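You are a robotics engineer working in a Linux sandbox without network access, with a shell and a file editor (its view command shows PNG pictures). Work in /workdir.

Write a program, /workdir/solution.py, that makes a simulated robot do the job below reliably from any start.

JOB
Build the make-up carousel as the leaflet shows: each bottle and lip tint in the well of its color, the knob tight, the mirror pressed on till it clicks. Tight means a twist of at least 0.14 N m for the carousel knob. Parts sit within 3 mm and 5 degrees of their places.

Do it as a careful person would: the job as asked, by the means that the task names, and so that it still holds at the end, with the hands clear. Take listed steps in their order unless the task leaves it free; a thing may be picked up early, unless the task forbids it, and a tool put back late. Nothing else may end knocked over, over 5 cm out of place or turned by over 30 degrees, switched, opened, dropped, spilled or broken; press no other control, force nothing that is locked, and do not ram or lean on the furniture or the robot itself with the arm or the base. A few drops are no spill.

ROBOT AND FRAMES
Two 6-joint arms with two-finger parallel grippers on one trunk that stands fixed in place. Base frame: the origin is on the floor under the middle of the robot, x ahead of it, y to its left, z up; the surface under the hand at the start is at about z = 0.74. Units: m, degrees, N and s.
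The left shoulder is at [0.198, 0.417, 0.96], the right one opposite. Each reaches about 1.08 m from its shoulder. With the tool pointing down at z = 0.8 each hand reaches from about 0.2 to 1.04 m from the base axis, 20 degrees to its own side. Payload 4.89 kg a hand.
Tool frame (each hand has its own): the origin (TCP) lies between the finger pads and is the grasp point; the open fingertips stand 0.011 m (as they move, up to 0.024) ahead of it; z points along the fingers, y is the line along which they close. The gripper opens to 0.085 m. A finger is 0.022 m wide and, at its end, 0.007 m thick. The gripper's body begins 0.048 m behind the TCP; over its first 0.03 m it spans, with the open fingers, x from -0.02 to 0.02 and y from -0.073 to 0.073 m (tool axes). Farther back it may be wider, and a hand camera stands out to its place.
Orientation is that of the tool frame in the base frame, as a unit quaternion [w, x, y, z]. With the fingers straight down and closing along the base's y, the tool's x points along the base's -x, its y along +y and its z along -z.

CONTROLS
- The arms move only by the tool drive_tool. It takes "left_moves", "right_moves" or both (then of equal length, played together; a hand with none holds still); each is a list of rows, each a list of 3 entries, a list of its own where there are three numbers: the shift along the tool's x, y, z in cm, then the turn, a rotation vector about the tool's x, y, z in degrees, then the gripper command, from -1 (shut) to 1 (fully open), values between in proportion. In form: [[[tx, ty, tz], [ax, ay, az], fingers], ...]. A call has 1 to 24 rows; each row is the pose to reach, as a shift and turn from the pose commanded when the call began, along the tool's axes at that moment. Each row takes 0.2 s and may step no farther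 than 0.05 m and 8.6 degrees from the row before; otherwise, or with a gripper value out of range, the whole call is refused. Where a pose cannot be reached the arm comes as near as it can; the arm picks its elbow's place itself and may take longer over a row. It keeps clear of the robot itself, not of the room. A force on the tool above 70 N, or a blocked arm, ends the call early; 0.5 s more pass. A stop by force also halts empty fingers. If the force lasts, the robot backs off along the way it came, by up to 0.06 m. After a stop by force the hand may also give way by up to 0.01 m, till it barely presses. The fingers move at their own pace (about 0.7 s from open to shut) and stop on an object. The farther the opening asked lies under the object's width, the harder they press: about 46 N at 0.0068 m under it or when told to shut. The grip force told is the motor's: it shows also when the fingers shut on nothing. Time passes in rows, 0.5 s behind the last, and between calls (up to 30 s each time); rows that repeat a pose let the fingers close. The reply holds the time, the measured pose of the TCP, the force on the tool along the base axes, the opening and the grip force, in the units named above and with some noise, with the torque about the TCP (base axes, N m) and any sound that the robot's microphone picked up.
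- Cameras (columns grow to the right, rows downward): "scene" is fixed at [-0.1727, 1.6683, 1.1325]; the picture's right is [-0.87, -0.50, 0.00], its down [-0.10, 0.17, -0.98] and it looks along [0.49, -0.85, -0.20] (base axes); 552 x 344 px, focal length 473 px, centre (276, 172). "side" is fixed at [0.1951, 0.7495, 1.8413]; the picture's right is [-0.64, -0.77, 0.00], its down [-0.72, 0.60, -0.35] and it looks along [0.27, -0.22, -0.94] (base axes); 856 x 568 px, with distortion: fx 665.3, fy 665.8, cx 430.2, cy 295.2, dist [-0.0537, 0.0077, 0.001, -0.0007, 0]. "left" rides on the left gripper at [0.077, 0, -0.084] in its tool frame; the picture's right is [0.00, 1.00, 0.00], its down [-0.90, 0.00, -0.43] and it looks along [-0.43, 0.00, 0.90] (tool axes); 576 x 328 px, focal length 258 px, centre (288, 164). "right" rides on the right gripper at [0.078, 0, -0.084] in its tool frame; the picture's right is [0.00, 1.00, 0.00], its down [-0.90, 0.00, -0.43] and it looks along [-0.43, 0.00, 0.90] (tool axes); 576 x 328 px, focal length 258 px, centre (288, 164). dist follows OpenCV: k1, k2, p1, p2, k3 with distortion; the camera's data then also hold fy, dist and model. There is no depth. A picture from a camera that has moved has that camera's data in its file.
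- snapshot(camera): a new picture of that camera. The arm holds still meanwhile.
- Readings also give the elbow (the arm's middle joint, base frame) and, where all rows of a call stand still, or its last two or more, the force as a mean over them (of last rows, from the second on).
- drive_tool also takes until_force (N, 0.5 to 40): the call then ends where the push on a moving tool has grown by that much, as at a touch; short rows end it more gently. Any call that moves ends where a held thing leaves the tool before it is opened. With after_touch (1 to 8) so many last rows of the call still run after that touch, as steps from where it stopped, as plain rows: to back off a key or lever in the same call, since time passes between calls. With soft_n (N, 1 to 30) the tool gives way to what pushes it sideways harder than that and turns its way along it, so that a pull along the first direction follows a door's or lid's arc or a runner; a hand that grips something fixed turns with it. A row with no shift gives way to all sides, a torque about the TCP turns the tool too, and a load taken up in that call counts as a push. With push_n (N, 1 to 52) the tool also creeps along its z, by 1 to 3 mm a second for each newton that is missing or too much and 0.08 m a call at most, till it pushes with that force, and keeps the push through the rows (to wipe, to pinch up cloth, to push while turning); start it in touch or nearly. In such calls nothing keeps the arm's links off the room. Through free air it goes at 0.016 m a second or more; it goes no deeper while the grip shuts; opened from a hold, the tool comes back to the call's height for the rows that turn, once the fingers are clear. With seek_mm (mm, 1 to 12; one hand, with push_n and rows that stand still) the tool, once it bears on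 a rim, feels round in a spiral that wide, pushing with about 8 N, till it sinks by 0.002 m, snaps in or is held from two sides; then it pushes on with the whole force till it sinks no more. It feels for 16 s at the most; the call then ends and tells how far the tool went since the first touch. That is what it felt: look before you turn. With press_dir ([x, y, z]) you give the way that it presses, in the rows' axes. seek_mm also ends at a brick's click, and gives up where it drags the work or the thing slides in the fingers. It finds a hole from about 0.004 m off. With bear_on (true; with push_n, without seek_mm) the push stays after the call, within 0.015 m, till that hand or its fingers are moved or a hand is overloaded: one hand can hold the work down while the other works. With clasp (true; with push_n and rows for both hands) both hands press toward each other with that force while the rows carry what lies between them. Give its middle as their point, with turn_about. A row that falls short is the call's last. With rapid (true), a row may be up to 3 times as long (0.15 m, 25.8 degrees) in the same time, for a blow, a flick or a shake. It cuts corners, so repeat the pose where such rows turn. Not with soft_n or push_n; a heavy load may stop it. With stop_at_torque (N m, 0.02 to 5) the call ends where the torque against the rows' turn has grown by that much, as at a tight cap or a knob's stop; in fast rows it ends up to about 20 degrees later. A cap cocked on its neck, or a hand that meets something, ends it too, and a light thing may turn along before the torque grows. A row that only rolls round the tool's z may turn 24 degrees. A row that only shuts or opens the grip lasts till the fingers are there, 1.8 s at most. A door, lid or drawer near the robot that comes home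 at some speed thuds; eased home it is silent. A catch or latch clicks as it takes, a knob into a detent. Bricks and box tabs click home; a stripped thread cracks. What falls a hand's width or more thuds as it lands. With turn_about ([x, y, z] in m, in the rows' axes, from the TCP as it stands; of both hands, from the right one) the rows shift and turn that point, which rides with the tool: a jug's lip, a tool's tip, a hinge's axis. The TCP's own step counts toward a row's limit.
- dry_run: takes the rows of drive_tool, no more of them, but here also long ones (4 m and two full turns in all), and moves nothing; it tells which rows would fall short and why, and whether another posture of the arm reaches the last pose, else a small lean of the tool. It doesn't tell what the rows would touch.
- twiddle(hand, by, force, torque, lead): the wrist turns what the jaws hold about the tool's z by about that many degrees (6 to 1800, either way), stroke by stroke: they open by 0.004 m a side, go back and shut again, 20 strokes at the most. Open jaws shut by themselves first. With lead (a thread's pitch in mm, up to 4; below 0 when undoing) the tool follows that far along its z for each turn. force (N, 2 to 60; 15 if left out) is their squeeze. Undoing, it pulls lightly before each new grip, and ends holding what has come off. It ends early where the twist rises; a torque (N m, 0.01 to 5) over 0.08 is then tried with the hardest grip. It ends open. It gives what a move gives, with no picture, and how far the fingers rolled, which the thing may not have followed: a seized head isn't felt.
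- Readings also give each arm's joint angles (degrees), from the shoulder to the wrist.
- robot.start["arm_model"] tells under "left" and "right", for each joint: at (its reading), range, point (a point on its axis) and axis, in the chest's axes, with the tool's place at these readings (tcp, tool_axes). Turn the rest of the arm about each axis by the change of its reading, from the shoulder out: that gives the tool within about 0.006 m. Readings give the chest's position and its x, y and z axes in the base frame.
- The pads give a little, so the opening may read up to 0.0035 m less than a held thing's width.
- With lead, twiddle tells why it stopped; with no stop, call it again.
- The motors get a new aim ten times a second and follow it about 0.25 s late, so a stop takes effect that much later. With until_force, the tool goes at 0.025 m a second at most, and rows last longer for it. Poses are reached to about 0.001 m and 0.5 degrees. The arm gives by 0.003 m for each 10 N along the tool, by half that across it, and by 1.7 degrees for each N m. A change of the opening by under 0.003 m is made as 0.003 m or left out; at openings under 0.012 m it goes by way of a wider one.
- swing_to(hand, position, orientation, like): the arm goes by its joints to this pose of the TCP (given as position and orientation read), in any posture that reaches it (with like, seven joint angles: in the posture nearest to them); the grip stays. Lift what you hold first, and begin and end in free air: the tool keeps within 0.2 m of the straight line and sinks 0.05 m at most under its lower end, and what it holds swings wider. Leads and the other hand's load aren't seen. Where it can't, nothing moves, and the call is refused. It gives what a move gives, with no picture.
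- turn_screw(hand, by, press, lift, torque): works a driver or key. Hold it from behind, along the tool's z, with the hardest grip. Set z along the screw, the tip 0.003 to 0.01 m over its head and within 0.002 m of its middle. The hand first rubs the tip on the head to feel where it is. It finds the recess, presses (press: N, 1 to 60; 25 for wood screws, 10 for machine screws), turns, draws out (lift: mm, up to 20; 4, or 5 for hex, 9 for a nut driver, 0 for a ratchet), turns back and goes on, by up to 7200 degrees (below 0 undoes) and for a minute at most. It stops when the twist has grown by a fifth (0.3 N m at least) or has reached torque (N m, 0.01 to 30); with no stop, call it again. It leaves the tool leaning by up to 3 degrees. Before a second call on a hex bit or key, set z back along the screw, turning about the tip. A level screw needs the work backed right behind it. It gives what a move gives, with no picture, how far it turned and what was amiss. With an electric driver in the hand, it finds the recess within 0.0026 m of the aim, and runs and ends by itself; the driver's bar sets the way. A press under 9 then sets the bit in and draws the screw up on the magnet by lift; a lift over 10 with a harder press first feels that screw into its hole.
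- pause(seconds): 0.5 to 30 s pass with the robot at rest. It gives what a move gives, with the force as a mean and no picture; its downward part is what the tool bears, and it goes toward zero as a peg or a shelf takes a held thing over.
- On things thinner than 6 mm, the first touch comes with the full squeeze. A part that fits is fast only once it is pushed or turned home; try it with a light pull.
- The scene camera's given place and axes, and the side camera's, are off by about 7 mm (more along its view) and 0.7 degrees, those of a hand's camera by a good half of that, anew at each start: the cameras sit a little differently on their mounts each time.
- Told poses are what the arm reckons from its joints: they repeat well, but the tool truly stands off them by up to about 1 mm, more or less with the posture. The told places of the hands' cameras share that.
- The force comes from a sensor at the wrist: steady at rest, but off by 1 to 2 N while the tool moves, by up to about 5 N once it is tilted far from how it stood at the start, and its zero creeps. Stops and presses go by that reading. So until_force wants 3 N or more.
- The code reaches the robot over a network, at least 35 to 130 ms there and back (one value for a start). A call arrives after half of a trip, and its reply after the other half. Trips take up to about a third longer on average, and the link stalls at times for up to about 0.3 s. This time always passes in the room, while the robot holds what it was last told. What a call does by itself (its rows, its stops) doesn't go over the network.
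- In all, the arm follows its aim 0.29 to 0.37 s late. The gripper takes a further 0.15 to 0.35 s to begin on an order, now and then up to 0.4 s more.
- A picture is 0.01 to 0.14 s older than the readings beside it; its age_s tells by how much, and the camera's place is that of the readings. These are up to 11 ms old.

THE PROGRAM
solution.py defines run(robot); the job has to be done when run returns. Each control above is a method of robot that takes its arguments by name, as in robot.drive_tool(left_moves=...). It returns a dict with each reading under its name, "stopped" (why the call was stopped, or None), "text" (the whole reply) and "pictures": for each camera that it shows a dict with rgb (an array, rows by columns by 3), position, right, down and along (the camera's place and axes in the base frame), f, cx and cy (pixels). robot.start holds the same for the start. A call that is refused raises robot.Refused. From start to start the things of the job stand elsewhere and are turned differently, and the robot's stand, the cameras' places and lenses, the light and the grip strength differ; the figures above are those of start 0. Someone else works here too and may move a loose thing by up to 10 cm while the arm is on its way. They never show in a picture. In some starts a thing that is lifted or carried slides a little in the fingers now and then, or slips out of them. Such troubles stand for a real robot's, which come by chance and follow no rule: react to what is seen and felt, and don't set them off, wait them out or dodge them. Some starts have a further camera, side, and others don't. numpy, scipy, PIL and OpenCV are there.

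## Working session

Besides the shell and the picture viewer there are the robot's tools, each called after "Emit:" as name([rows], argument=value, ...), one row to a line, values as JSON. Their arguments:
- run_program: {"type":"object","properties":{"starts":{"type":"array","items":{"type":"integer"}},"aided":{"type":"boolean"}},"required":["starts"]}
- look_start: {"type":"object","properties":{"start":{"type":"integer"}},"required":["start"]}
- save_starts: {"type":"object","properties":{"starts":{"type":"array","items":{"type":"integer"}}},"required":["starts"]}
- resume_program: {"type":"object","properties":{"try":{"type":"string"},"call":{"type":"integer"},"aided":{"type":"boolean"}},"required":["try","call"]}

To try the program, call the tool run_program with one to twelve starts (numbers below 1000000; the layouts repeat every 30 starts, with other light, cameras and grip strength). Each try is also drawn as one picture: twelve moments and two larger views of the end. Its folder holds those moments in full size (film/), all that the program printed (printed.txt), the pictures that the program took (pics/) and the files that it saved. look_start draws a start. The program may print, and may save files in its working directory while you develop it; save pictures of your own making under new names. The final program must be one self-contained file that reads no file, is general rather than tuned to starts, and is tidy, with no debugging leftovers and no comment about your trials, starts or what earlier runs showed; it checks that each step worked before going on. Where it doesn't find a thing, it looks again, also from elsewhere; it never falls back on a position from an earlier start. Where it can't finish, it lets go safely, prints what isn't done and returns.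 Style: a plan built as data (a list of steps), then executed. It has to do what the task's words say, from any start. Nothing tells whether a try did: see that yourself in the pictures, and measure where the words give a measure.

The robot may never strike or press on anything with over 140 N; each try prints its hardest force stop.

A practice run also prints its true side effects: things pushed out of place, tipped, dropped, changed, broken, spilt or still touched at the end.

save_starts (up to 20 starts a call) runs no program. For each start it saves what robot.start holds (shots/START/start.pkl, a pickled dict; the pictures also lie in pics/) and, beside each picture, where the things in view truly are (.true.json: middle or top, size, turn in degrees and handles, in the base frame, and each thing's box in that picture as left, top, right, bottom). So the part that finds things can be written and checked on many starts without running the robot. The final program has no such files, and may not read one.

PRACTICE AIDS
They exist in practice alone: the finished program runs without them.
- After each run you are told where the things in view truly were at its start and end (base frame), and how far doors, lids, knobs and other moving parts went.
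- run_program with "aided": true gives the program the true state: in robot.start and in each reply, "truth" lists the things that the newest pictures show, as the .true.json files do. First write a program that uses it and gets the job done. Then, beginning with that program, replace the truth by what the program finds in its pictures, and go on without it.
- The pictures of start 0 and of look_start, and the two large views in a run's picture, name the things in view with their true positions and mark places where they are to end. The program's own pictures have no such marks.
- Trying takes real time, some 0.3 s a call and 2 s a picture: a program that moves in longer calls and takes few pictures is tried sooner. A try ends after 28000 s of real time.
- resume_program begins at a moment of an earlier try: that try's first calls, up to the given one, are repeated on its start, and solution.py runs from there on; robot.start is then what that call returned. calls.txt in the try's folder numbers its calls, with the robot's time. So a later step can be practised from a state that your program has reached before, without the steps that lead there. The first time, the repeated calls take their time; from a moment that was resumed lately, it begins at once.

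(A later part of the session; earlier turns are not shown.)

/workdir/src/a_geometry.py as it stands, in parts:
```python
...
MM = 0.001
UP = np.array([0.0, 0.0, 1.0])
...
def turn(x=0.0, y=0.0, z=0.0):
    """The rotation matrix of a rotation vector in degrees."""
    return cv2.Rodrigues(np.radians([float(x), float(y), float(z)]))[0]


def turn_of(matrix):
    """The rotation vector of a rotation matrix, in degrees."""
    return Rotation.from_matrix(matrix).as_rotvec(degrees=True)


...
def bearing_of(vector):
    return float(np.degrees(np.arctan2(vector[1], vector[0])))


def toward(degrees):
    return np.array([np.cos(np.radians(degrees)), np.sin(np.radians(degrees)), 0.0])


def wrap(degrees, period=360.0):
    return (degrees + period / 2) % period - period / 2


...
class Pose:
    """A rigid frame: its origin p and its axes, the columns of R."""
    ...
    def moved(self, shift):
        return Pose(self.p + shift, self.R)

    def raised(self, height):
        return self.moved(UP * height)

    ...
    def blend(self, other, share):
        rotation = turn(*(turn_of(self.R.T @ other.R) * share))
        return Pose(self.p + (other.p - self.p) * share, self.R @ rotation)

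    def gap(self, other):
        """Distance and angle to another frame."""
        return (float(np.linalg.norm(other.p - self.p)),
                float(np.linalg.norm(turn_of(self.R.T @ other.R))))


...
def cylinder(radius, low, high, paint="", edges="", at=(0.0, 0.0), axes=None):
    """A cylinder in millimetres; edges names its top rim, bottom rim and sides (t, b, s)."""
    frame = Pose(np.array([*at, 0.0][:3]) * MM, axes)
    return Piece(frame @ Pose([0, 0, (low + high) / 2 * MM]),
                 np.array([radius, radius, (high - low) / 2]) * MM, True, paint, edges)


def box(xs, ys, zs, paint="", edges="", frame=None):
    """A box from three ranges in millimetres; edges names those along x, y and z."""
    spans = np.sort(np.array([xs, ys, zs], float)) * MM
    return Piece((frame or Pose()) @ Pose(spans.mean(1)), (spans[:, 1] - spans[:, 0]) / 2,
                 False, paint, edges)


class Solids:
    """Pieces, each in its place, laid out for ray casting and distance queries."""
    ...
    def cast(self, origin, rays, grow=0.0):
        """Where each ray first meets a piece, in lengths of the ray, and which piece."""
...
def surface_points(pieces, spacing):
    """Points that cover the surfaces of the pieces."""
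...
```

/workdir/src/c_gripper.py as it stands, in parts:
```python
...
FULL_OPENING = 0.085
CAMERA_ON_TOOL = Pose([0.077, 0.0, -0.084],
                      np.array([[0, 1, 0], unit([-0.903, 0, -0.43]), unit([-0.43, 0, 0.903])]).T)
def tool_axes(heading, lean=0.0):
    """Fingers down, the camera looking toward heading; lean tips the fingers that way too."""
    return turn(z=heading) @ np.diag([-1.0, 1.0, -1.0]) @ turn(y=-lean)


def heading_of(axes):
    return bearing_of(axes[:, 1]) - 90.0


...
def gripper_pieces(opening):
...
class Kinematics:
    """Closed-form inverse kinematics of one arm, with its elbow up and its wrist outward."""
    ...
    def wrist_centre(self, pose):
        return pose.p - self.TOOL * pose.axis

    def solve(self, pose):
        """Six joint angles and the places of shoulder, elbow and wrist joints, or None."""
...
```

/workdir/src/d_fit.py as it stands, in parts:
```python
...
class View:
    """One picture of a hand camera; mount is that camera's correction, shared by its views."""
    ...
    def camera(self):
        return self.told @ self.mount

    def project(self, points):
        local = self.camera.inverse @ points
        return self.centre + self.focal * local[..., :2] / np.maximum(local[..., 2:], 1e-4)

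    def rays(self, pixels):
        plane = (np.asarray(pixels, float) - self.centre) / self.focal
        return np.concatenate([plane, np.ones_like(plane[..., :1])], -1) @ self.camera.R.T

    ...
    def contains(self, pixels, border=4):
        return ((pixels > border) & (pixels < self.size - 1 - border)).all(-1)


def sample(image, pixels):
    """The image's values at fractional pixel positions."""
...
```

View /workdir/pics/s.png

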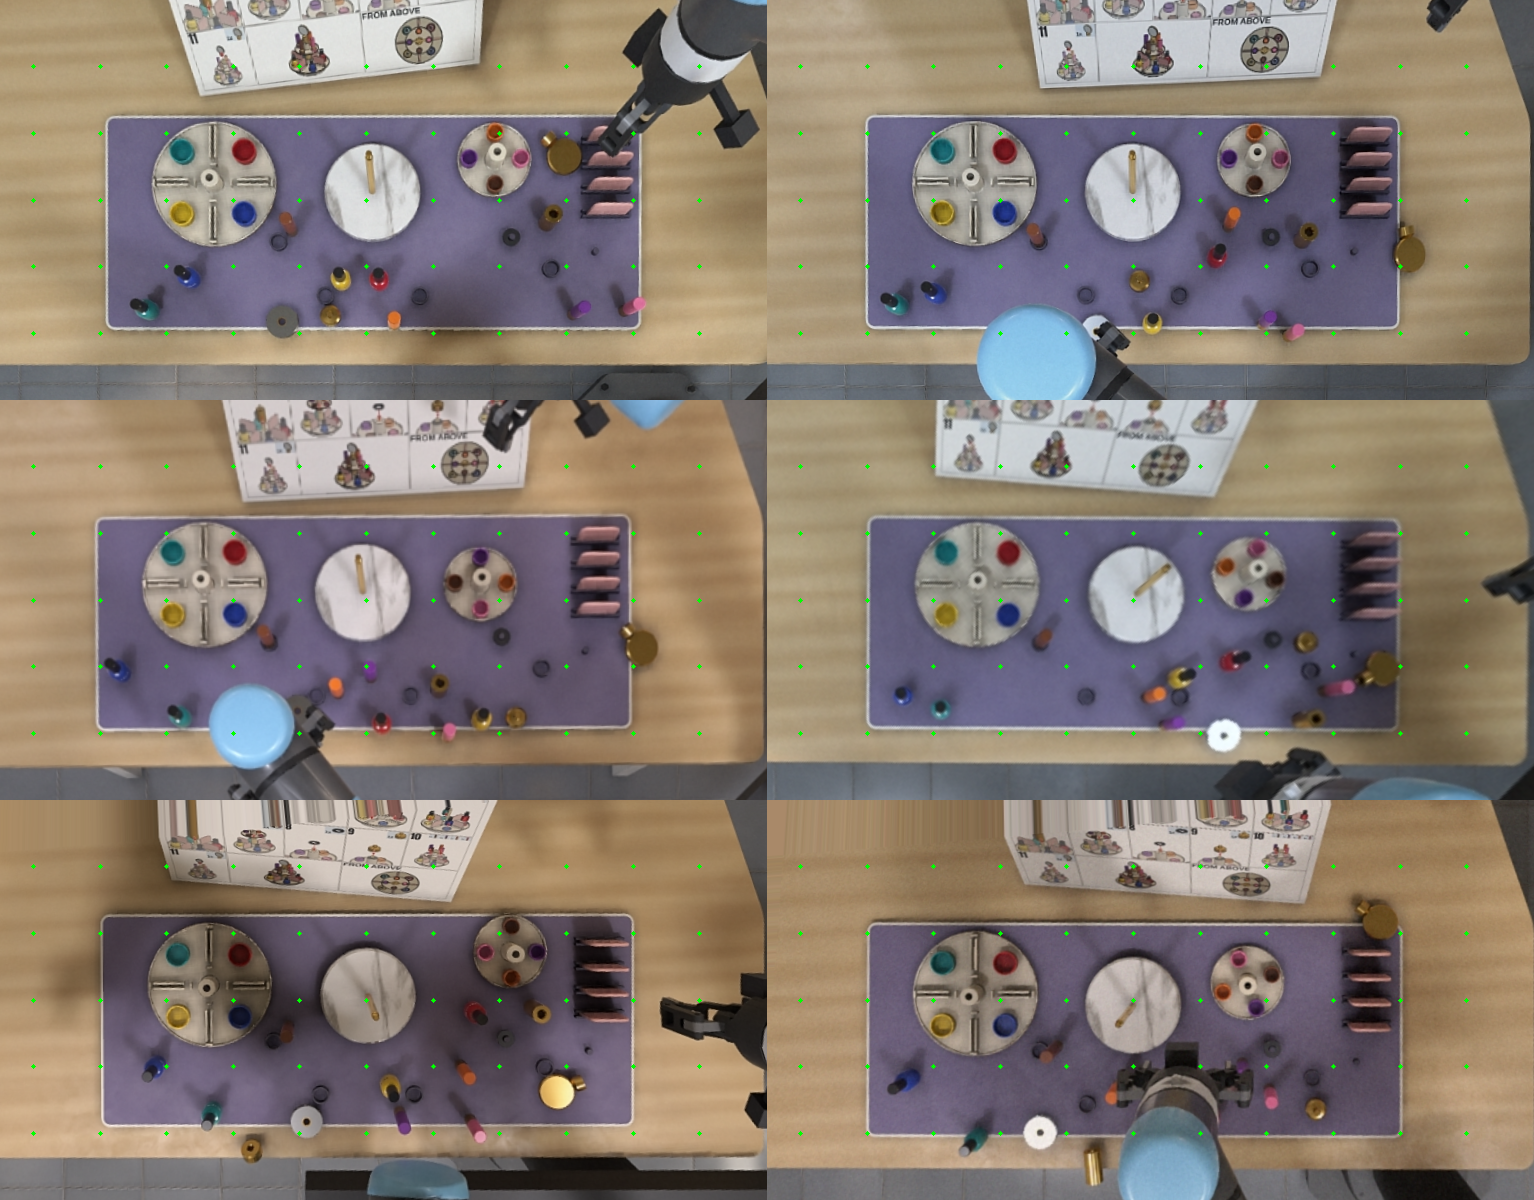

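```bash
cd /workdir; cat > src/b_parts.py <<'EOF'
# ---------------------------------------------------------------------------
# The parts of the kit. Each frame stands in the middle of the part's underside.
# ---------------------------------------------------------------------------

BOTTLES = ("red", "teal", "yellow", "blue")
TINTS = ("pink", "orange", "purple", "brown")
TABLE_LEVEL, TRAY_THICKNESS = 0.740, 0.008
PLATE = 5.2
SLOT_RADIUS = 57.0
MIRROR_RADIUS, MIRROR_CENTRE = 24.4, 41.0
WELLS = {colour: toward(45 + 90 * i)[:2] * 63.5 for i, colour in enumerate(BOTTLES)}
WELLS |= {colour: toward(90 * i)[:2] * 38.0 for i, colour in enumerate(TINTS)}


def bore(radius, level, at=(0.0, 0.0), paint=""):
    """The rim of a hole in a top face."""
    return cylinder(radius, level, level + 0.02, paint, "t", at)


def slot_pieces(index):
    frame = Pose(R=turn(z=90 * index))
    return [box((35, 81), (side * 2.35, side * 5.35), (PLATE, 16.5), "cream", "x", frame)
            for side in (-1, 1)] + [
        box((start, start + 3), (-5.3, 5.3), (PLATE, 15), "cream", "", frame)
        for start in (25.5, 85.6)]


def well_pieces(colours, radius, top):
    return [cylinder(radius, PLATE, top, colour, "tbs", WELLS[colour]) for colour in colours]


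@dataclass
class Shape:
    """A kind of part: its pieces, its height and whether its turn about its axis tells."""
    pieces: list
    height: float
    symmetry: float = 0.0
    cloud: np.ndarray = field(init=False)

    def __post_init__(self):
        self.cloud = surface_points(self.pieces, 4 * MM)

    @property
    def middle(self):
        return UP * self.height / 2

    @property
    def radius(self):
        return float(np.hypot(self.cloud[:, 0], self.cloud[:, 1]).max())


SHAPES = {
    "foot": Shape([cylinder(70, 0, 17.4, "marble", "tb"), cylinder(4.7, 17.4, 148, "gold", "s"),
                   cylinder(3.9, 148, 160.3, "gold", "ts")], 0.1615),
    "bearing": Shape([cylinder(23.8, 0, 8.6, "steel", "tb"), bore(5.1, 8.6)], 0.009),
    "large tier": Shape([cylinder(91.5, 0, PLATE, "cream"), cylinder(12.6, PLATE, 33.6, "cream", "ts"),
                         bore(5.1, 33.6), *well_pieces(BOTTLES, 16.6, 15.0),
                         *[piece for i in range(4) for piece in slot_pieces(i)]], 0.034, 360),
    "divider": Shape([box((-28, 28), (-2, 2), (5, 45), "rose", "z"),
                      box((-23, 23), (-2, 2), (0, 50), "rose", "x")], 0.050, 180),
    "spacer": Shape([cylinder(12.7, 0, 45.9, "gold", "tbs"), bore(6.7, 45.9)], 0.046),
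    "small tier": Shape([cylinder(53.5, 0, PLATE, "cream"), cylinder(12.8, PLATE, 37.7, "cream", "ts"),
                         bore(5.2, 37.7), *well_pieces(TINTS, 11.9, 16.0)], 0.038, 360),
    "washer": Shape([cylinder(12.8, 0, 1.5, "black", "t"), bore(4.4, 1.5)], 0.002),
    "knob": Shape([cylinder(14.9, 0, 15.7, "gold", "tbs"), cylinder(12, 15.7, 19.2, "gold"),
                   cylinder(4.8, 19.2, 29.2, "gold", "ts")], 0.0295),
    "mirror": Shape([cylinder(9.4, 0, 13.3, "gold", "tbs"), cylinder(5, 13.3, 18, "gold"),
                     cylinder(MIRROR_RADIUS, -2.7, 2.7, "gold", "tb", (0, 0, MIRROR_CENTRE), turn(x=90))],
                    0.0655, 180),
    "cup": Shape([cylinder(12.3, 0, 6, "shade", "tb"), bore(9.6, 6)], 0.006),
}
SHAPES |= {f"{colour} bottle": Shape([cylinder(13.7, 1.5, 28, colour, "bs"), cylinder(11.5, 28, 33.6, colour),
                                      cylinder(7.85, 33.6, 61.3, "black", "tbs")], 0.062)
           for colour in BOTTLES}
SHAPES |= {f"{colour} tint": Shape([cylinder(8.5, 0, 22, "gold", "bs"), cylinder(9, 22, 65.4, colour, "tbs")], 0.066)
           for colour in TINTS}


@dataclass(eq=False)
class Thing:
    """A part as the program believes it to stand."""
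    kind: str
    pose: Pose
    score: float = 0.0

    @property
    def shape(self):
        return SHAPES[self.kind]

    @property
    def placed(self):
        return self.pose, self.shape.pieces

    @property
    def middle(self):
        return self.pose @ self.shape.middle


EOF
cat > src/f_scene.py <<'EOF'
# ---------------------------------------------------------------------------
# What the program knows of the table
# ---------------------------------------------------------------------------

class Scene:
    def __init__(self):
        self.tray = None
        self.tray_half = np.zeros(2)
        self.level = TABLE_LEVEL + TRAY_THICKNESS
        self.things = {}
        self.fixtures = []
        self.leaflet = np.zeros((0, 3))

    def past_tray_edge(self, points):
        """How far outside the tray's outline the points lie; below zero on the tray."""
        return (np.abs((self.tray.inverse @ points)[..., :2]) - self.tray_half).max(-1)

    def ground(self, points):
        return self.level - TRAY_THICKNESS * (self.past_tray_edge(points) > 0)

    def bodies(self, without=()):
        return [thing for thing in [*self.things.values(), *self.fixtures] if thing not in without]

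    def obstacles(self, without=()):
        return np.vstack([self.leaflet] + [thing.pose @ thing.shape.cloud for thing in self.bodies(without)])


def clearance(solids, frame, obstacles, within=0.03):
    """The least distance from solids, given in a frame, to obstacle points."""
    local = frame.inverse @ obstacles
    extent = (np.abs(solids.R) @ solids.half[..., None])[..., 0] + within
    low, high = solids.p - extent, solids.p + extent
    local = local[((local > low.min(0)) & (local < high.max(0))).all(1)]
    near = ((local > low[:, None]) & (local < high[:, None])).all(2).any(0)
    return float(solids.distance(local[near]).min(initial=within))


EOF
cat > src/g_hand.py <<'EOF'
# ---------------------------------------------------------------------------
# Moving a hand
# ---------------------------------------------------------------------------

ROW_SHIFT, ROW_TURN, MAX_ROWS = 0.04, 8.0, 24


class Setback(Exception):
    """An attempt that went wrong; the step may be tried again."""


def straight(start, goal, step=ROW_SHIFT):
    distance, angle = start.gap(goal)
    count = max(1, int(np.ceil(max(distance / step, angle / ROW_TURN))))
    return [start.blend(goal, (k + 1) / count) for k in range(count)]


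def through(poses, step=ROW_SHIFT):
    """Rows along straight lines from the first pose through all the others."""
    return [row for a, b in itertools.pairwise(poses) if max(a.gap(b)) > 1e-6
            for row in straight(a, b, step)] or [poses[-1]]


class Hand:
    def __init__(self, robot, side, scene):
        self.robot, self.side, self.scene = robot, side, scene
        self.arm = Kinematics(robot.start, side)
        self.mount = Pose()
        self.calibrated = False
        self.asked = FULL_OPENING
        self.load, self.grip = None, None
        self.read(robot.start)

    def read(self, reply):
        w, x, y, z = reply[f"{self.side}_orientation"]
        self.pose = Pose(reply[f"{self.side}_position"], Rotation.from_quat([x, y, z, w]).as_matrix())
        self.opening = reply[f"{self.side}_width"]
        self.force = np.array(reply[f"{self.side}_contact_force"])
        self.torque = np.array(reply[f"{self.side}_ft_torque"])
        if self.load:
            self.load.pose = self.pose @ self.grip
        return reply

    def rows(self, path):
        jaws = float(np.clip(2 * self.asked / FULL_OPENING - 1, -1, 1))
        steps = [self.pose.inverse @ pose for pose in path]
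        return {f"{self.side}_moves": [[(step.p * 100).tolist(), turn_of(step.R).tolist(), jaws] for step in steps]}

    def drive(self, path, **options):
        """Plays the poses as rows and returns the last reply, which tells of any stop."""
        for first in range(0, len(path), MAX_ROWS - 2):
            rows = path[first:first + MAX_ROWS - 2]
            if first:
                rows = straight(self.pose, rows[0], 0.048)[:-1] + rows
            reply = self.read(self.robot.drive_tool(**self.rows(rows), **options))
            if reply["stopped"]:
                break
        return reply

    def move(self, *goals, step=ROW_SHIFT):
        """Straight lines through free air."""
        self.follow(through([self.pose, *goals], step))

    def follow(self, path):
        reply = self.drive(path + path[-1:])
        distance, angle = self.pose.gap(path[-1])
        if reply["stopped"] or distance > 0.006 or angle > 2.5:
            raise Setback(f"the {self.side} arm fell short: {reply['stopped'] or 'out of reach'}")

    def jaws(self, opening):
        self.asked = opening
        self.drive([self.pose])

    def look(self):
        picture = self.robot.snapshot(camera=self.side)["pictures"][self.side]
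        return View(picture, self.mount, self.pose, self.opening)

    def solids(self, opening=None):
        """The gripper and its load in the tool frame."""
        load = [(self.grip, self.load.shape.pieces)] if self.load else []
        return Solids((Pose(), gripper_pieces(self.opening if opening is None else opening)), *load)

    def is_free(self, pose, solids, obstacles, margin):
        """Whether the arm reaches the pose with the hand that far from everything."""
        solution = self.arm.solve(pose)
        if solution is None or solution[1][3:, 2].min() < self.scene.level + 0.07:
            return False
        leaflet = self.scene.leaflet
        if len(leaflet) and np.linalg.norm(leaflet[::7, None] - solution[1][3:], axis=2).min() < 0.08:
            return False
        return clearance(solids, pose, obstacles) >= margin

    def swing(self, start, goal):
        """Rows that swing the wrist round the arm's base and roll the tool within its range."""
        ends = []
        for pose in (start, goal):
            wrist = self.arm.wrist_centre(pose) - self.arm.base
            radius, swing, heading = np.hypot(wrist[0], wrist[1]), bearing_of(wrist), heading_of(pose.R)
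            middle = swing - self.arm.sense * np.degrees(np.arcsin(min(1, self.arm.OFFSET / radius)))
            ends.append([radius, swing, middle + wrap(heading - middle), pose.p[2]])
        ends = np.array(ends)
        tilts = [Pose(R=turn(z=-end[2]) @ pose.R) for end, pose in zip(ends, (start, goal))]
        poses = []
        for share in np.linspace(0, 1, 61):
            radius, swing, heading, height = ends[0] + (ends[1] - ends[0]) * share
            axes = turn(z=heading) @ tilts[0].blend(tilts[1], share).R
            point = self.arm.base + toward(swing) * radius + self.arm.TOOL * axes[:, 2]
            poses.append(Pose([point[0], point[1], height], axes))
        rows = [start]
        for pose, after in itertools.pairwise(poses):
            distance, angle = rows[-1].gap(after)
            if distance > ROW_SHIFT or angle > ROW_TURN:
                rows.append(pose)
        return rows[1:] + [goal]

    def within_reach(self, pose):
        """The pose, drawn in toward the base as far as the arm needs."""
        inward = -toward(bearing_of(self.arm.wrist_centre(pose) - self.arm.base))
        for pull in np.arange(0.0, 0.2, 0.01):
            if self.arm.solve(pose.moved(inward * pull)):
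                return pose.moved(inward * pull)
        return pose

    def route(self, goal, margin=0.012):
        """The lowest free way to the goal: up, across and down. None if there is none."""
        solids, obstacles = self.solids(), self.scene.obstacles([self.load])
        room = [min(margin, clearance(solids, end, obstacles) - MM) for end in (self.pose, goal)]
        lowest = min(self.pose.p[2], goal.p[2])
        for height in lowest + np.arange(0.0, 0.42, 0.03):
            a, b = (self.within_reach(end.raised(max(0.0, height - end.p[2]))) for end in (self.pose, goal))
            across = self.swing(a, b)
            fine = through([a, *across], 0.02)
            if all(self.is_free(pose, solids, obstacles, min(margin, min(
                    free + 0.3 * pose.gap(end)[0] for free, end in zip(room, (self.pose, goal)))))
                   and self.above_tray(pose) for pose in fine[len(fine) // 2:] + fine[:len(fine) // 2]):
                if all(clearance(solids, pose, obstacles) >= min(free, 0.004)
                       for ends, free in zip(([self.pose, a], [b, goal]), room)
                       for pose in through(ends, 0.015)):
                    return through([self.pose, a, *across, goal])
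        return None

    def above_tray(self, pose):
        load = [(pose @ self.grip, self.load.shape.pieces)] if self.load else []
        return Solids((pose, gripper_pieces(self.opening)), *load).lowest() > self.scene.level + 0.006

    def reaches(self, path):
        """Asks the robot whether its own body is in the way."""
        picks = np.unique(np.linspace(0, len(path) - 1, 12).round().astype(int))
        try:
            reply = self.robot.dry_run(**self.rows([path[i] for i in picks]))
        except self.robot.Refused:
            return True
        return "fall short" not in reply["text"]

    def travel(self, goal):
        path = self.route(goal)
        if path is None or not self.reaches(path):
            return False
        self.follow(path)
        return True

    def rest_pose(self):
        outward = -self.arm.sense
        point = self.arm.base + toward(35 * outward) * 0.44 + UP * 0.12
        return Pose(point, tool_axes(45 * outward))

    def camera_pose(self, target, distance, heading, lean):
        axes = tool_axes(heading, lean)
        return Pose(target - axes @ (CAMERA_ON_TOOL @ (UP * distance)), axes)


EOF
cat > src/h_survey.py <<'EOF'
TRAY_HUE = np.array([0.10, 0.22])


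def hue_of(rgb):
    """The logarithms of red and of blue against green."""
    logs = np.log(np.asarray(rgb, np.float32) + 6.0)
    return logs[..., [0, 2]] - logs[..., 1:2]


def level_grid(frame, half, pitch):
    xs, ys = (np.arange(-h, h + pitch / 2, pitch) for h in half)
    return frame @ np.stack(np.meshgrid(xs, ys, 0.0), -1)[:, :, 0]


def open_mask(view):
    """The pixels that the hand's own fingers leave free."""
    pixels = np.stack(np.meshgrid(*(np.arange(2, n, 4) for n in view.size)), -1)
    depth = Solids(view.gripper).cast(view.camera.p, view.rays(pixels.reshape(-1, 2)), 2 * MM)[0]
    free = np.isinf(depth).reshape(pixels.shape[:2]).astype(np.uint8)
    return cv2.resize(cv2.erode(free, None), tuple(view.size), interpolation=cv2.INTER_NEAREST).astype(np.float32)


def find_tray(views, level):
    """The tray's frame (y away from the robot) and half sizes, and whether all of it was seen."""
    pitch = 0.004
    grid = level_grid(Pose([0.7, 0.0, level]), (0.7, 1.2), pitch)
    seen, purple = np.zeros((2, *grid.shape[:2]), bool)
    for view in views:
        pixels = view.project(grid)
        shown = view.contains(pixels) & (sample(open_mask(view), pixels) > 0.99)
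        hue = sample(hue_of(view.rgb), pixels)
        purple |= shown & (np.linalg.norm(hue - TRAY_HUE, axis=-1) < 0.11) & (hue[..., 1] > 0.1) & (hue[..., 0] > 0.01)
        seen |= shown
    labels, count = ndimage.label(ndimage.binary_opening(purple, iterations=2))
    sizes = np.bincount(labels.ravel())[1:]
    if not count or sizes.max() * pitch ** 2 < 0.01:
        return None
    region = labels == sizes.argmax() + 1
    centre, size, angle = cv2.minAreaRect(grid[region][:, :2].astype(np.float32))
    if size[0] < size[1]:
        size, angle = size[::-1], angle + 90
    if toward(angle + 90)[:2] @ centre < 0:
        angle += 180
    tray, half = Pose([*centre, level], turn(z=angle)), np.array(size) / 2 + 0.007
    around = (np.abs((tray.inverse @ grid)[..., :2]) < half + 0.02).all(-1)
    return tray, half, seen[around].mean() > 0.97


EOF
cat > exp/e4.py <<'EOF'
import pickle, time
LOG=[]
_look=Hand.look
def look(self,tag=''):
    rep=self.robot.snapshot(camera=self.side); pic=rep['pictures'][self.side]
    LOG.append(dict(tag=tag,cam=self.side,pic=dict(pic),p=self.pose.p,R=self.pose.R,w=self.opening,truth=rep.get('truth')))
    return View(pic,self.mount,self.pose,self.opening)
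Hand.look=look
def view(hand,target,distance,heading,lean,tag,spread=1.0):
    sol=hand.solids(); obs=hand.scene.obstacles()
    opts=sorted(itertools.product(range(-90,91,15),range(-30,46,5)),key=lambda o:abs(o[0])*0.3+abs(o[1]-lean))
    for dh,l in opts:
        g=hand.camera_pose(target,distance,heading+dh,l)
        if hand.is_free(g,sol,obs,0.02) and hand.travel(g):
            print(tag,hand.side,dh,l,end='; '); return hand.look(tag)
    print('no view',tag)
def run(robot):
    sc=Scene(); L,R=Hand(robot,'left',sc),Hand(robot,'right',sc)
    assert R.travel(R.rest_pose()); L.read(robot.pause(seconds=0.5))
    V=[view(L,np.array([0.55,y,sc.level]),0.56,0,-20,'wide') for y in (0.45,0.0)]
    tray,half,whole=find_tray(V,sc.level); print(tray.p.round(3),bearing_of(tray.R[:,0]),half,whole)
    if not whole:
        V+=[view(L,tray@np.array([x,0,0]),0.56,bearing_of(tray.R[:,1]),-20,'wide') for x in (0.2,-0.2)]
        tray,half,whole=find_tray(V,sc.level); print(tray.p.round(3),bearing_of(tray.R[:,0]),half,whole)
    sc.tray,sc.tray_half=tray,half
    sc.leaflet=np.array([tray@np.array([x,half[1]+0.02+0.4*z,z]) for x in np.arange(-.3,.3,.01) for z in np.arange(0,.3,.01)])
    for t in robot.start['truth']:
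        if 'foot' in t['name']: sc.things['foot']=Thing('foot',Pose([*t['centre'][:2],0.748]))
        if 'small' in t['name']: small=np.array(t['centre'])
    h=bearing_of(tray.R[:,1])
    for x in (0.33,0.11,-0.11,-0.33): view(L,tray@np.array([x,-0.02,0]),0.35,h,-20,'survey')
    for x in (-0.22,0.0,0.22,0.4): view(L,tray@np.array([x,-0.06,0]),0.33,h,0,'survey2')
    h0=bearing_of(small-L.arm.base)
    for dh,l,d in ((0,-20,0.2),(0,25,0.19),(70,15,0.2),(-70,15,0.2),(-100,-10,0.22)): view(L,small,d,h0+dh,l,'calib')
    L.travel(L.rest_pose())
    pickle.dump(LOG,open('log.pkl','wb'))
EOF
cat src/a_geometry.py src/b_parts.py src/c_gripper.py src/d_fit.py src/f_scene.py src/g_hand.py src/h_survey.py exp/e4.py > solution.py; python3 -c "import solution"
```

```text
(no output)
```

Emit:
run_program(starts=[8,15,25], aided=true)

```text
start 8: the program ran to its end; ended at 63 s after 57 calls; force stops 0; side effects: none; picture: runs/007_start8/film.png
truly, at the start (base frame, m): carousel foot middle [0.434, 0.51, 0.829], turned -90.0 degrees; turntable bearing middle [0.302, 0.636, 0.752], turned 8.0 degrees; large carousel tier middle [0.449, 0.745, 0.765], turned -90.0 degrees; carousel divider middle [0.405, 0.165, 0.773], turned -90.0 degrees; carousel divider middle [0.441, 0.165, 0.773], turned -90.0 degrees; carousel divider middle [0.477, 0.165, 0.773], turned -90.0 degrees; carousel divider middle [0.513, 0.165, 0.773], turned -90.0 degrees; red nail lacquer middle [0.288, 0.491, 0.779], turned 134.0 degrees; teal nail lacquer middle [0.261, 0.8, 0.779], turned -142.0 degrees; yellow nail lacquer middle [0.246, 0.224, 0.779], turned 90.0 degrees; blue nail lacquer middle [0.28, 0.871, 0.779], turned 157.0 degrees; carousel spacer middle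 [0.196, 0.402, 0.752], turned 85.0 degrees; small carousel tier middle [0.495, 0.342, 0.767], turned -104.0 degrees; pink lip tint middle [0.357, 0.253, 0.781], turned 84.0 degrees; orange lip tint middle [0.248, 0.576, 0.781], turned -178.0 degrees; purple lip tint middle [0.358, 0.342, 0.781], turned 102.0 degrees
truly, at the end (base frame, m): carousel foot middle [0.434, 0.51, 0.829], turned -90.0 degrees; turntable bearing middle [0.302, 0.636, 0.752], turned 8.0 degrees; large carousel tier middle [0.449, 0.745, 0.765], turned -90.0 degrees; carousel divider middle [0.405, 0.165, 0.773], turned -90.0 degrees; carousel divider middle [0.441, 0.165, 0.773], turned -90.0 degrees; carousel divider middle [0.477, 0.165, 0.773], turned -90.0 degrees; carousel divider middle [0.513, 0.165, 0.773], turned -90.0 degrees; red nail lacquer middle [0.288, 0.491, 0.779], turned 134.0 degrees; teal nail lacquer middle [0.261, 0.8, 0.779], turned -142.0 degrees; yellow nail lacquer middle [0.246, 0.224, 0.779], turned 90.0 degrees; blue nail lacquer middle [0.28, 0.871, 0.779], turned 157.0 degrees; carousel spacer middle [0.196, 0.402, 0.752], turned 85.0 degrees; small carousel tier middle [0.495, 0.342, 0.767], turned -104.0 degrees; pink lip tint middle [0.357, 0.253, 0.781], turned 84.0 degrees; orange lip tint middle [0.248, 0.576, 0.781], turned -178.0 degrees; purple lip tint middle [0.358, 0.342, 0.781], turned 102.0 degrees
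wide left 0 -20; wide left 0 -20; [0.388 0.514 0.748] -90.00000000000001 [0.405      0.16300002] False
wide left 0 -20; wide left 0 -20; [0.388 0.514 0.748] -90.00000000000001 [0.40900001 0.16300002] True
survey left 0 -20; survey left 0 -20; survey left 0 -20; survey left 0 -20; survey2 left 0 0; survey2 left 0 -10; survey2 left 0 -10; survey2 left 0 0; calib left 0 -20; calib left 0 25; calib left 0 15; calib left 0 15; calib left 0 -10;

start 15: the program ran to its end; ended at 53 s after 55 calls; force stops 0; side effects: none; picture: runs/007_start15/film.png
truly, at the start (base frame, m): carousel foot middle [0.844, -0.052, 0.829], turned -135.0 degrees; turntable bearing middle [0.811, 0.155, 0.752], turned 31.0 degrees; large carousel tier middle [1.021, 0.103, 0.765], turned -135.0 degrees; carousel divider middle [0.58, -0.276, 0.773], turned -135.0 degrees; carousel divider middle [0.605, -0.301, 0.773], turned -135.0 degrees; carousel divider middle [0.631, -0.327, 0.773], turned -135.0 degrees; carousel divider middle [0.656, -0.352, 0.773], turned -135.0 degrees; red nail lacquer middle [0.646, -0.045, 0.779], turned -135.0 degrees; teal nail lacquer middle [0.911, 0.175, 0.779], turned -56.0 degrees; yellow nail lacquer middle [0.569, -0.101, 0.779], turned -175.0 degrees; blue nail lacquer middle [0.96, 0.281, 0.779], turned 104.0 degrees; carousel spacer middle [0.626, -0.19, 0.771], turned 171.0 degrees; small carousel tier middle [0.767, -0.204, 0.767], turned -142.0 degrees; pink lip tint middle [0.626, -0.108, 0.781], turned 88.0 degrees; orange lip tint middle [0.743, 0.008, 0.781], turned 158.0 degrees; purple lip tint middle [0.665, -0.007, 0.781], turned -64.0 degrees
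truly, at the end (base frame, m): carousel foot middle [0.844, -0.052, 0.829], turned -135.0 degrees; turntable bearing middle [0.811, 0.155, 0.752], turned 31.0 degrees; large carousel tier middle [1.021, 0.103, 0.765], turned -135.0 degrees; carousel divider middle [0.58, -0.276, 0.773], turned -135.0 degrees; carousel divider middle [0.605, -0.301, 0.773], turned -135.0 degrees; carousel divider middle [0.631, -0.327, 0.773], turned -135.0 degrees; carousel divider middle [0.656, -0.352, 0.773], turned -135.0 degrees; red nail lacquer middle [0.646, -0.045, 0.779], turned -135.0 degrees; teal nail lacquer middle [0.911, 0.175, 0.779], turned -56.0 degrees; yellow nail lacquer middle [0.569, -0.101, 0.779], turned -175.0 degrees; blue nail lacquer middle [0.96, 0.281, 0.779], turned 104.0 degrees; carousel spacer middle [0.626, -0.19, 0.771], turned 171.0 degrees; small carousel tier middle [0.767, -0.204, 0.767], turned -142.0 degrees; pink lip tint middle [0.626, -0.108, 0.781], turned 88.0 degrees; orange lip tint middle [0.743, 0.008, 0.781], turned 158.0 degrees; purple lip tint middle [0.665, -0.007, 0.781], turned -64.0 degrees
wide left 0 -20; wide left 0 -20; [ 0.758 -0.071  0.748] -134.7061767578125 [0.32279334 0.15906584] False
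wide left 0 -5; wide left 0 0; [ 0.812 -0.018  0.748] -135.0 [0.39873716 0.16114931] True
survey left 0 -10; survey left 0 -10; survey left 0 -5; survey left 15 5; survey2 left 0 0; survey2 left 0 0; survey2 left 0 0; survey2 left 0 0; calib left 0 5; calib left 0 25; calib left -15 15; calib left 15 15; calib left -30 -15;

start 25: the program ran to its end; ended at 59 s after 52 calls; force stops 0; side effects: none; picture: runs/007_start25/film.png
truly, at the start (base frame, m): carousel foot middle [0.434, 0.46, 0.829], turned -90.0 degrees; turntable bearing middle [0.245, 0.551, 0.752], turned 137.0 degrees; large carousel tier middle [0.449, 0.695, 0.765], turned -90.0 degrees; carousel divider middle [0.405, 0.115, 0.773], turned -90.0 degrees; carousel divider middle [0.441, 0.115, 0.773], turned -90.0 degrees; carousel divider middle [0.477, 0.115, 0.773], turned -90.0 degrees; carousel divider middle [0.513, 0.115, 0.773], turned -90.0 degrees; red nail lacquer middle [0.409, 0.302, 0.779], turned 143.0 degrees; teal nail lacquer middle [0.26, 0.691, 0.779], turned 67.0 degrees; yellow nail lacquer middle [0.3, 0.427, 0.779], turned 155.0 degrees; blue nail lacquer middle [0.329, 0.775, 0.779], turned 4.0 degrees; carousel spacer middle [0.413, 0.213, 0.771], turned 75.0 degrees; small carousel tier middle [0.498, 0.248, 0.767], turned 90.0 degrees; pink lip tint middle [0.245, 0.306, 0.781], turned 42.0 degrees; orange lip tint middle [0.327, 0.321, 0.781], turned 161.0 degrees; purple lip tint middle [0.257, 0.412, 0.781], turned -104.0 degrees
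truly, at the end (base frame, m): carousel foot middle [0.434, 0.46, 0.829], turned -90.0 degrees; turntable bearing middle [0.245, 0.551, 0.752], turned 137.0 degrees; large carousel tier middle [0.449, 0.695, 0.765], turned -90.0 degrees; carousel divider middle [0.405, 0.115, 0.773], turned -90.0 degrees; carousel divider middle [0.441, 0.115, 0.773], turned -90.0 degrees; carousel divider middle [0.477, 0.115, 0.773], turned -90.0 degrees; carousel divider middle [0.513, 0.115, 0.773], turned -90.0 degrees; red nail lacquer middle [0.409, 0.302, 0.779], turned 143.0 degrees; teal nail lacquer middle [0.26, 0.691, 0.779], turned 67.0 degrees; yellow nail lacquer middle [0.3, 0.427, 0.779], turned 155.0 degrees; blue nail lacquer middle [0.329, 0.775, 0.779], turned 4.0 degrees; carousel spacer middle [0.413, 0.213, 0.771], turned 75.0 degrees; small carousel tier middle [0.498, 0.248, 0.767], turned 90.0 degrees; pink lip tint middle [0.245, 0.306, 0.781], turned 42.0 degrees; orange lip tint middle [0.327, 0.321, 0.781], turned 161.0 degrees; purple lip tint middle [0.257, 0.412, 0.781], turned -104.0 degrees
wide left 0 -20; wide left 0 -20; [0.394 0.467 0.748] -90.6160659790039 [0.40293419 0.16484034] True
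survey left 0 -20; survey left 0 -20; survey left 0 -20; survey left 0 -20; survey2 left 0 0; survey2 left 0 -10; survey2 left 0 -5; survey2 left 0 0; calib left 0 -20; calib left 0 25; calib left 0 15; calib left 0 15; calib left 0 -10;
```

```bash
cd /workdir && ls -la . src exp runs && wc -l src/*
```

```text
.:
total 72
drwxr-xr-x  8 agent agent  4096 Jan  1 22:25 .
drwxr-xr-x 22 root  root   4096 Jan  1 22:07 ..
drwxr-xr-x  2 agent agent  4096 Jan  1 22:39 exp
drwxr-xr-x  2 agent agent  4096 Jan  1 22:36 pics
drwxr-xr-x  9 agent agent  4096 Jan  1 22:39 runs
drwxr-xr-x 32 agent agent  4096 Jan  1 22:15 shots
-rw-r--r--  1 agent agent 35657 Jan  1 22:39 solution.py
drwxr-xr-x  2 agent agent  4096 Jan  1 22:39 src
drwxr-xr-x  3 agent agent  4096 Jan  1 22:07 start0

exp:
total 64
drwxr-xr-x 2 agent agent 4096 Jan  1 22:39 .
drwxr-xr-x 8 agent agent 4096 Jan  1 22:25 ..
-rw-r--r-- 1 agent agent  695 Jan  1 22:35 d1.py
-rw-r--r-- 1 agent agent  605 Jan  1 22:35 d2.py
-rw-r--r-- 1 agent agent 4496 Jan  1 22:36 d3.py
-rw-r--r-- 1 agent agent 1560 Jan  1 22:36 d4.py
-rw-r--r-- 1 agent agent 3089 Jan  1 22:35 dims.py
-rw-r--r-- 1 agent agent 1611 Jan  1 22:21 e1.py
-rw-r--r-- 1 agent agent 1465 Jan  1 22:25 e2.py
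-rw-r--r-- 1 agent agent 1539 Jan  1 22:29 e3.py
-rw-r--r-- 1 agent agent 1822 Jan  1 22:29 e3b.py
-rw-r--r-- 1 agent agent 2142 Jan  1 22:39 e4.py
-rw-r--r-- 1 agent agent  994 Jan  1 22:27 g.py
-rw-r--r-- 1 agent agent 1045 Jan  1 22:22 show.py
-rw-r--r-- 1 agent agent 1740 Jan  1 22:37 t1.py

runs:
total 36
drwxr-xr-x 9 agent agent 4096 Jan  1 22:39 .
drwxr-xr-x 8 agent agent 4096 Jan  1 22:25 ..
drwxr-xr-x 3 agent agent 4096 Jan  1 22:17 003_start1
drwxr-xr-x 4 agent agent 4096 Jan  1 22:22 004_start1
drwxr-xr-x 4 agent agent 4096 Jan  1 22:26 005_start1
drwxr-xr-x 4 agent agent 4096 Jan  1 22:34 006_start1
drwxr-xr-x 4 agent agent 4096 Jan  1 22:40 007_start15
drwxr-xr-x 4 agent agent 4096 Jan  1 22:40 007_start25
drwxr-xr-x 4 agent agent 4096 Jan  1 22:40 007_start8

src:
total 60
drwxr-xr-x 2 agent agent 4096 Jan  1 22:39 .
drwxr-xr-x 8 agent agent 4096 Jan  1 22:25 ..
-rw-r--r-- 1 agent agent 6798 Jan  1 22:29 a_geometry.py
-rw-r--r-- 1 agent agent 3993 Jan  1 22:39 b_parts.py
-rw-r--r-- 1 agent agent 2241 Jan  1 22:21 base0.py
-rw-r--r-- 1 agent agent 4544 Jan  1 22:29 c_gripper.py
-rw-r--r-- 1 agent agent 6699 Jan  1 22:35 d_fit.py
-rw-r--r-- 1 agent agent 1564 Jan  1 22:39 f_scene.py
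-rw-r--r-- 1 agent agent 7821 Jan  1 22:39 g_hand.py
-rw-r--r-- 1 agent agent 2096 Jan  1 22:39 h_survey.py
-rw-r--r-- 1 agent agent  950 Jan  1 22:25 kin0.py
  184 src/a_geometry.py
   98 src/b_parts.py
   45 src/base0.py
  103 src/c_gripper.py
  143 src/d_fit.py
   37 src/f_scene.py
  171 src/g_hand.py
   48 src/h_survey.py
   19 src/kin0.py
  848 total
```

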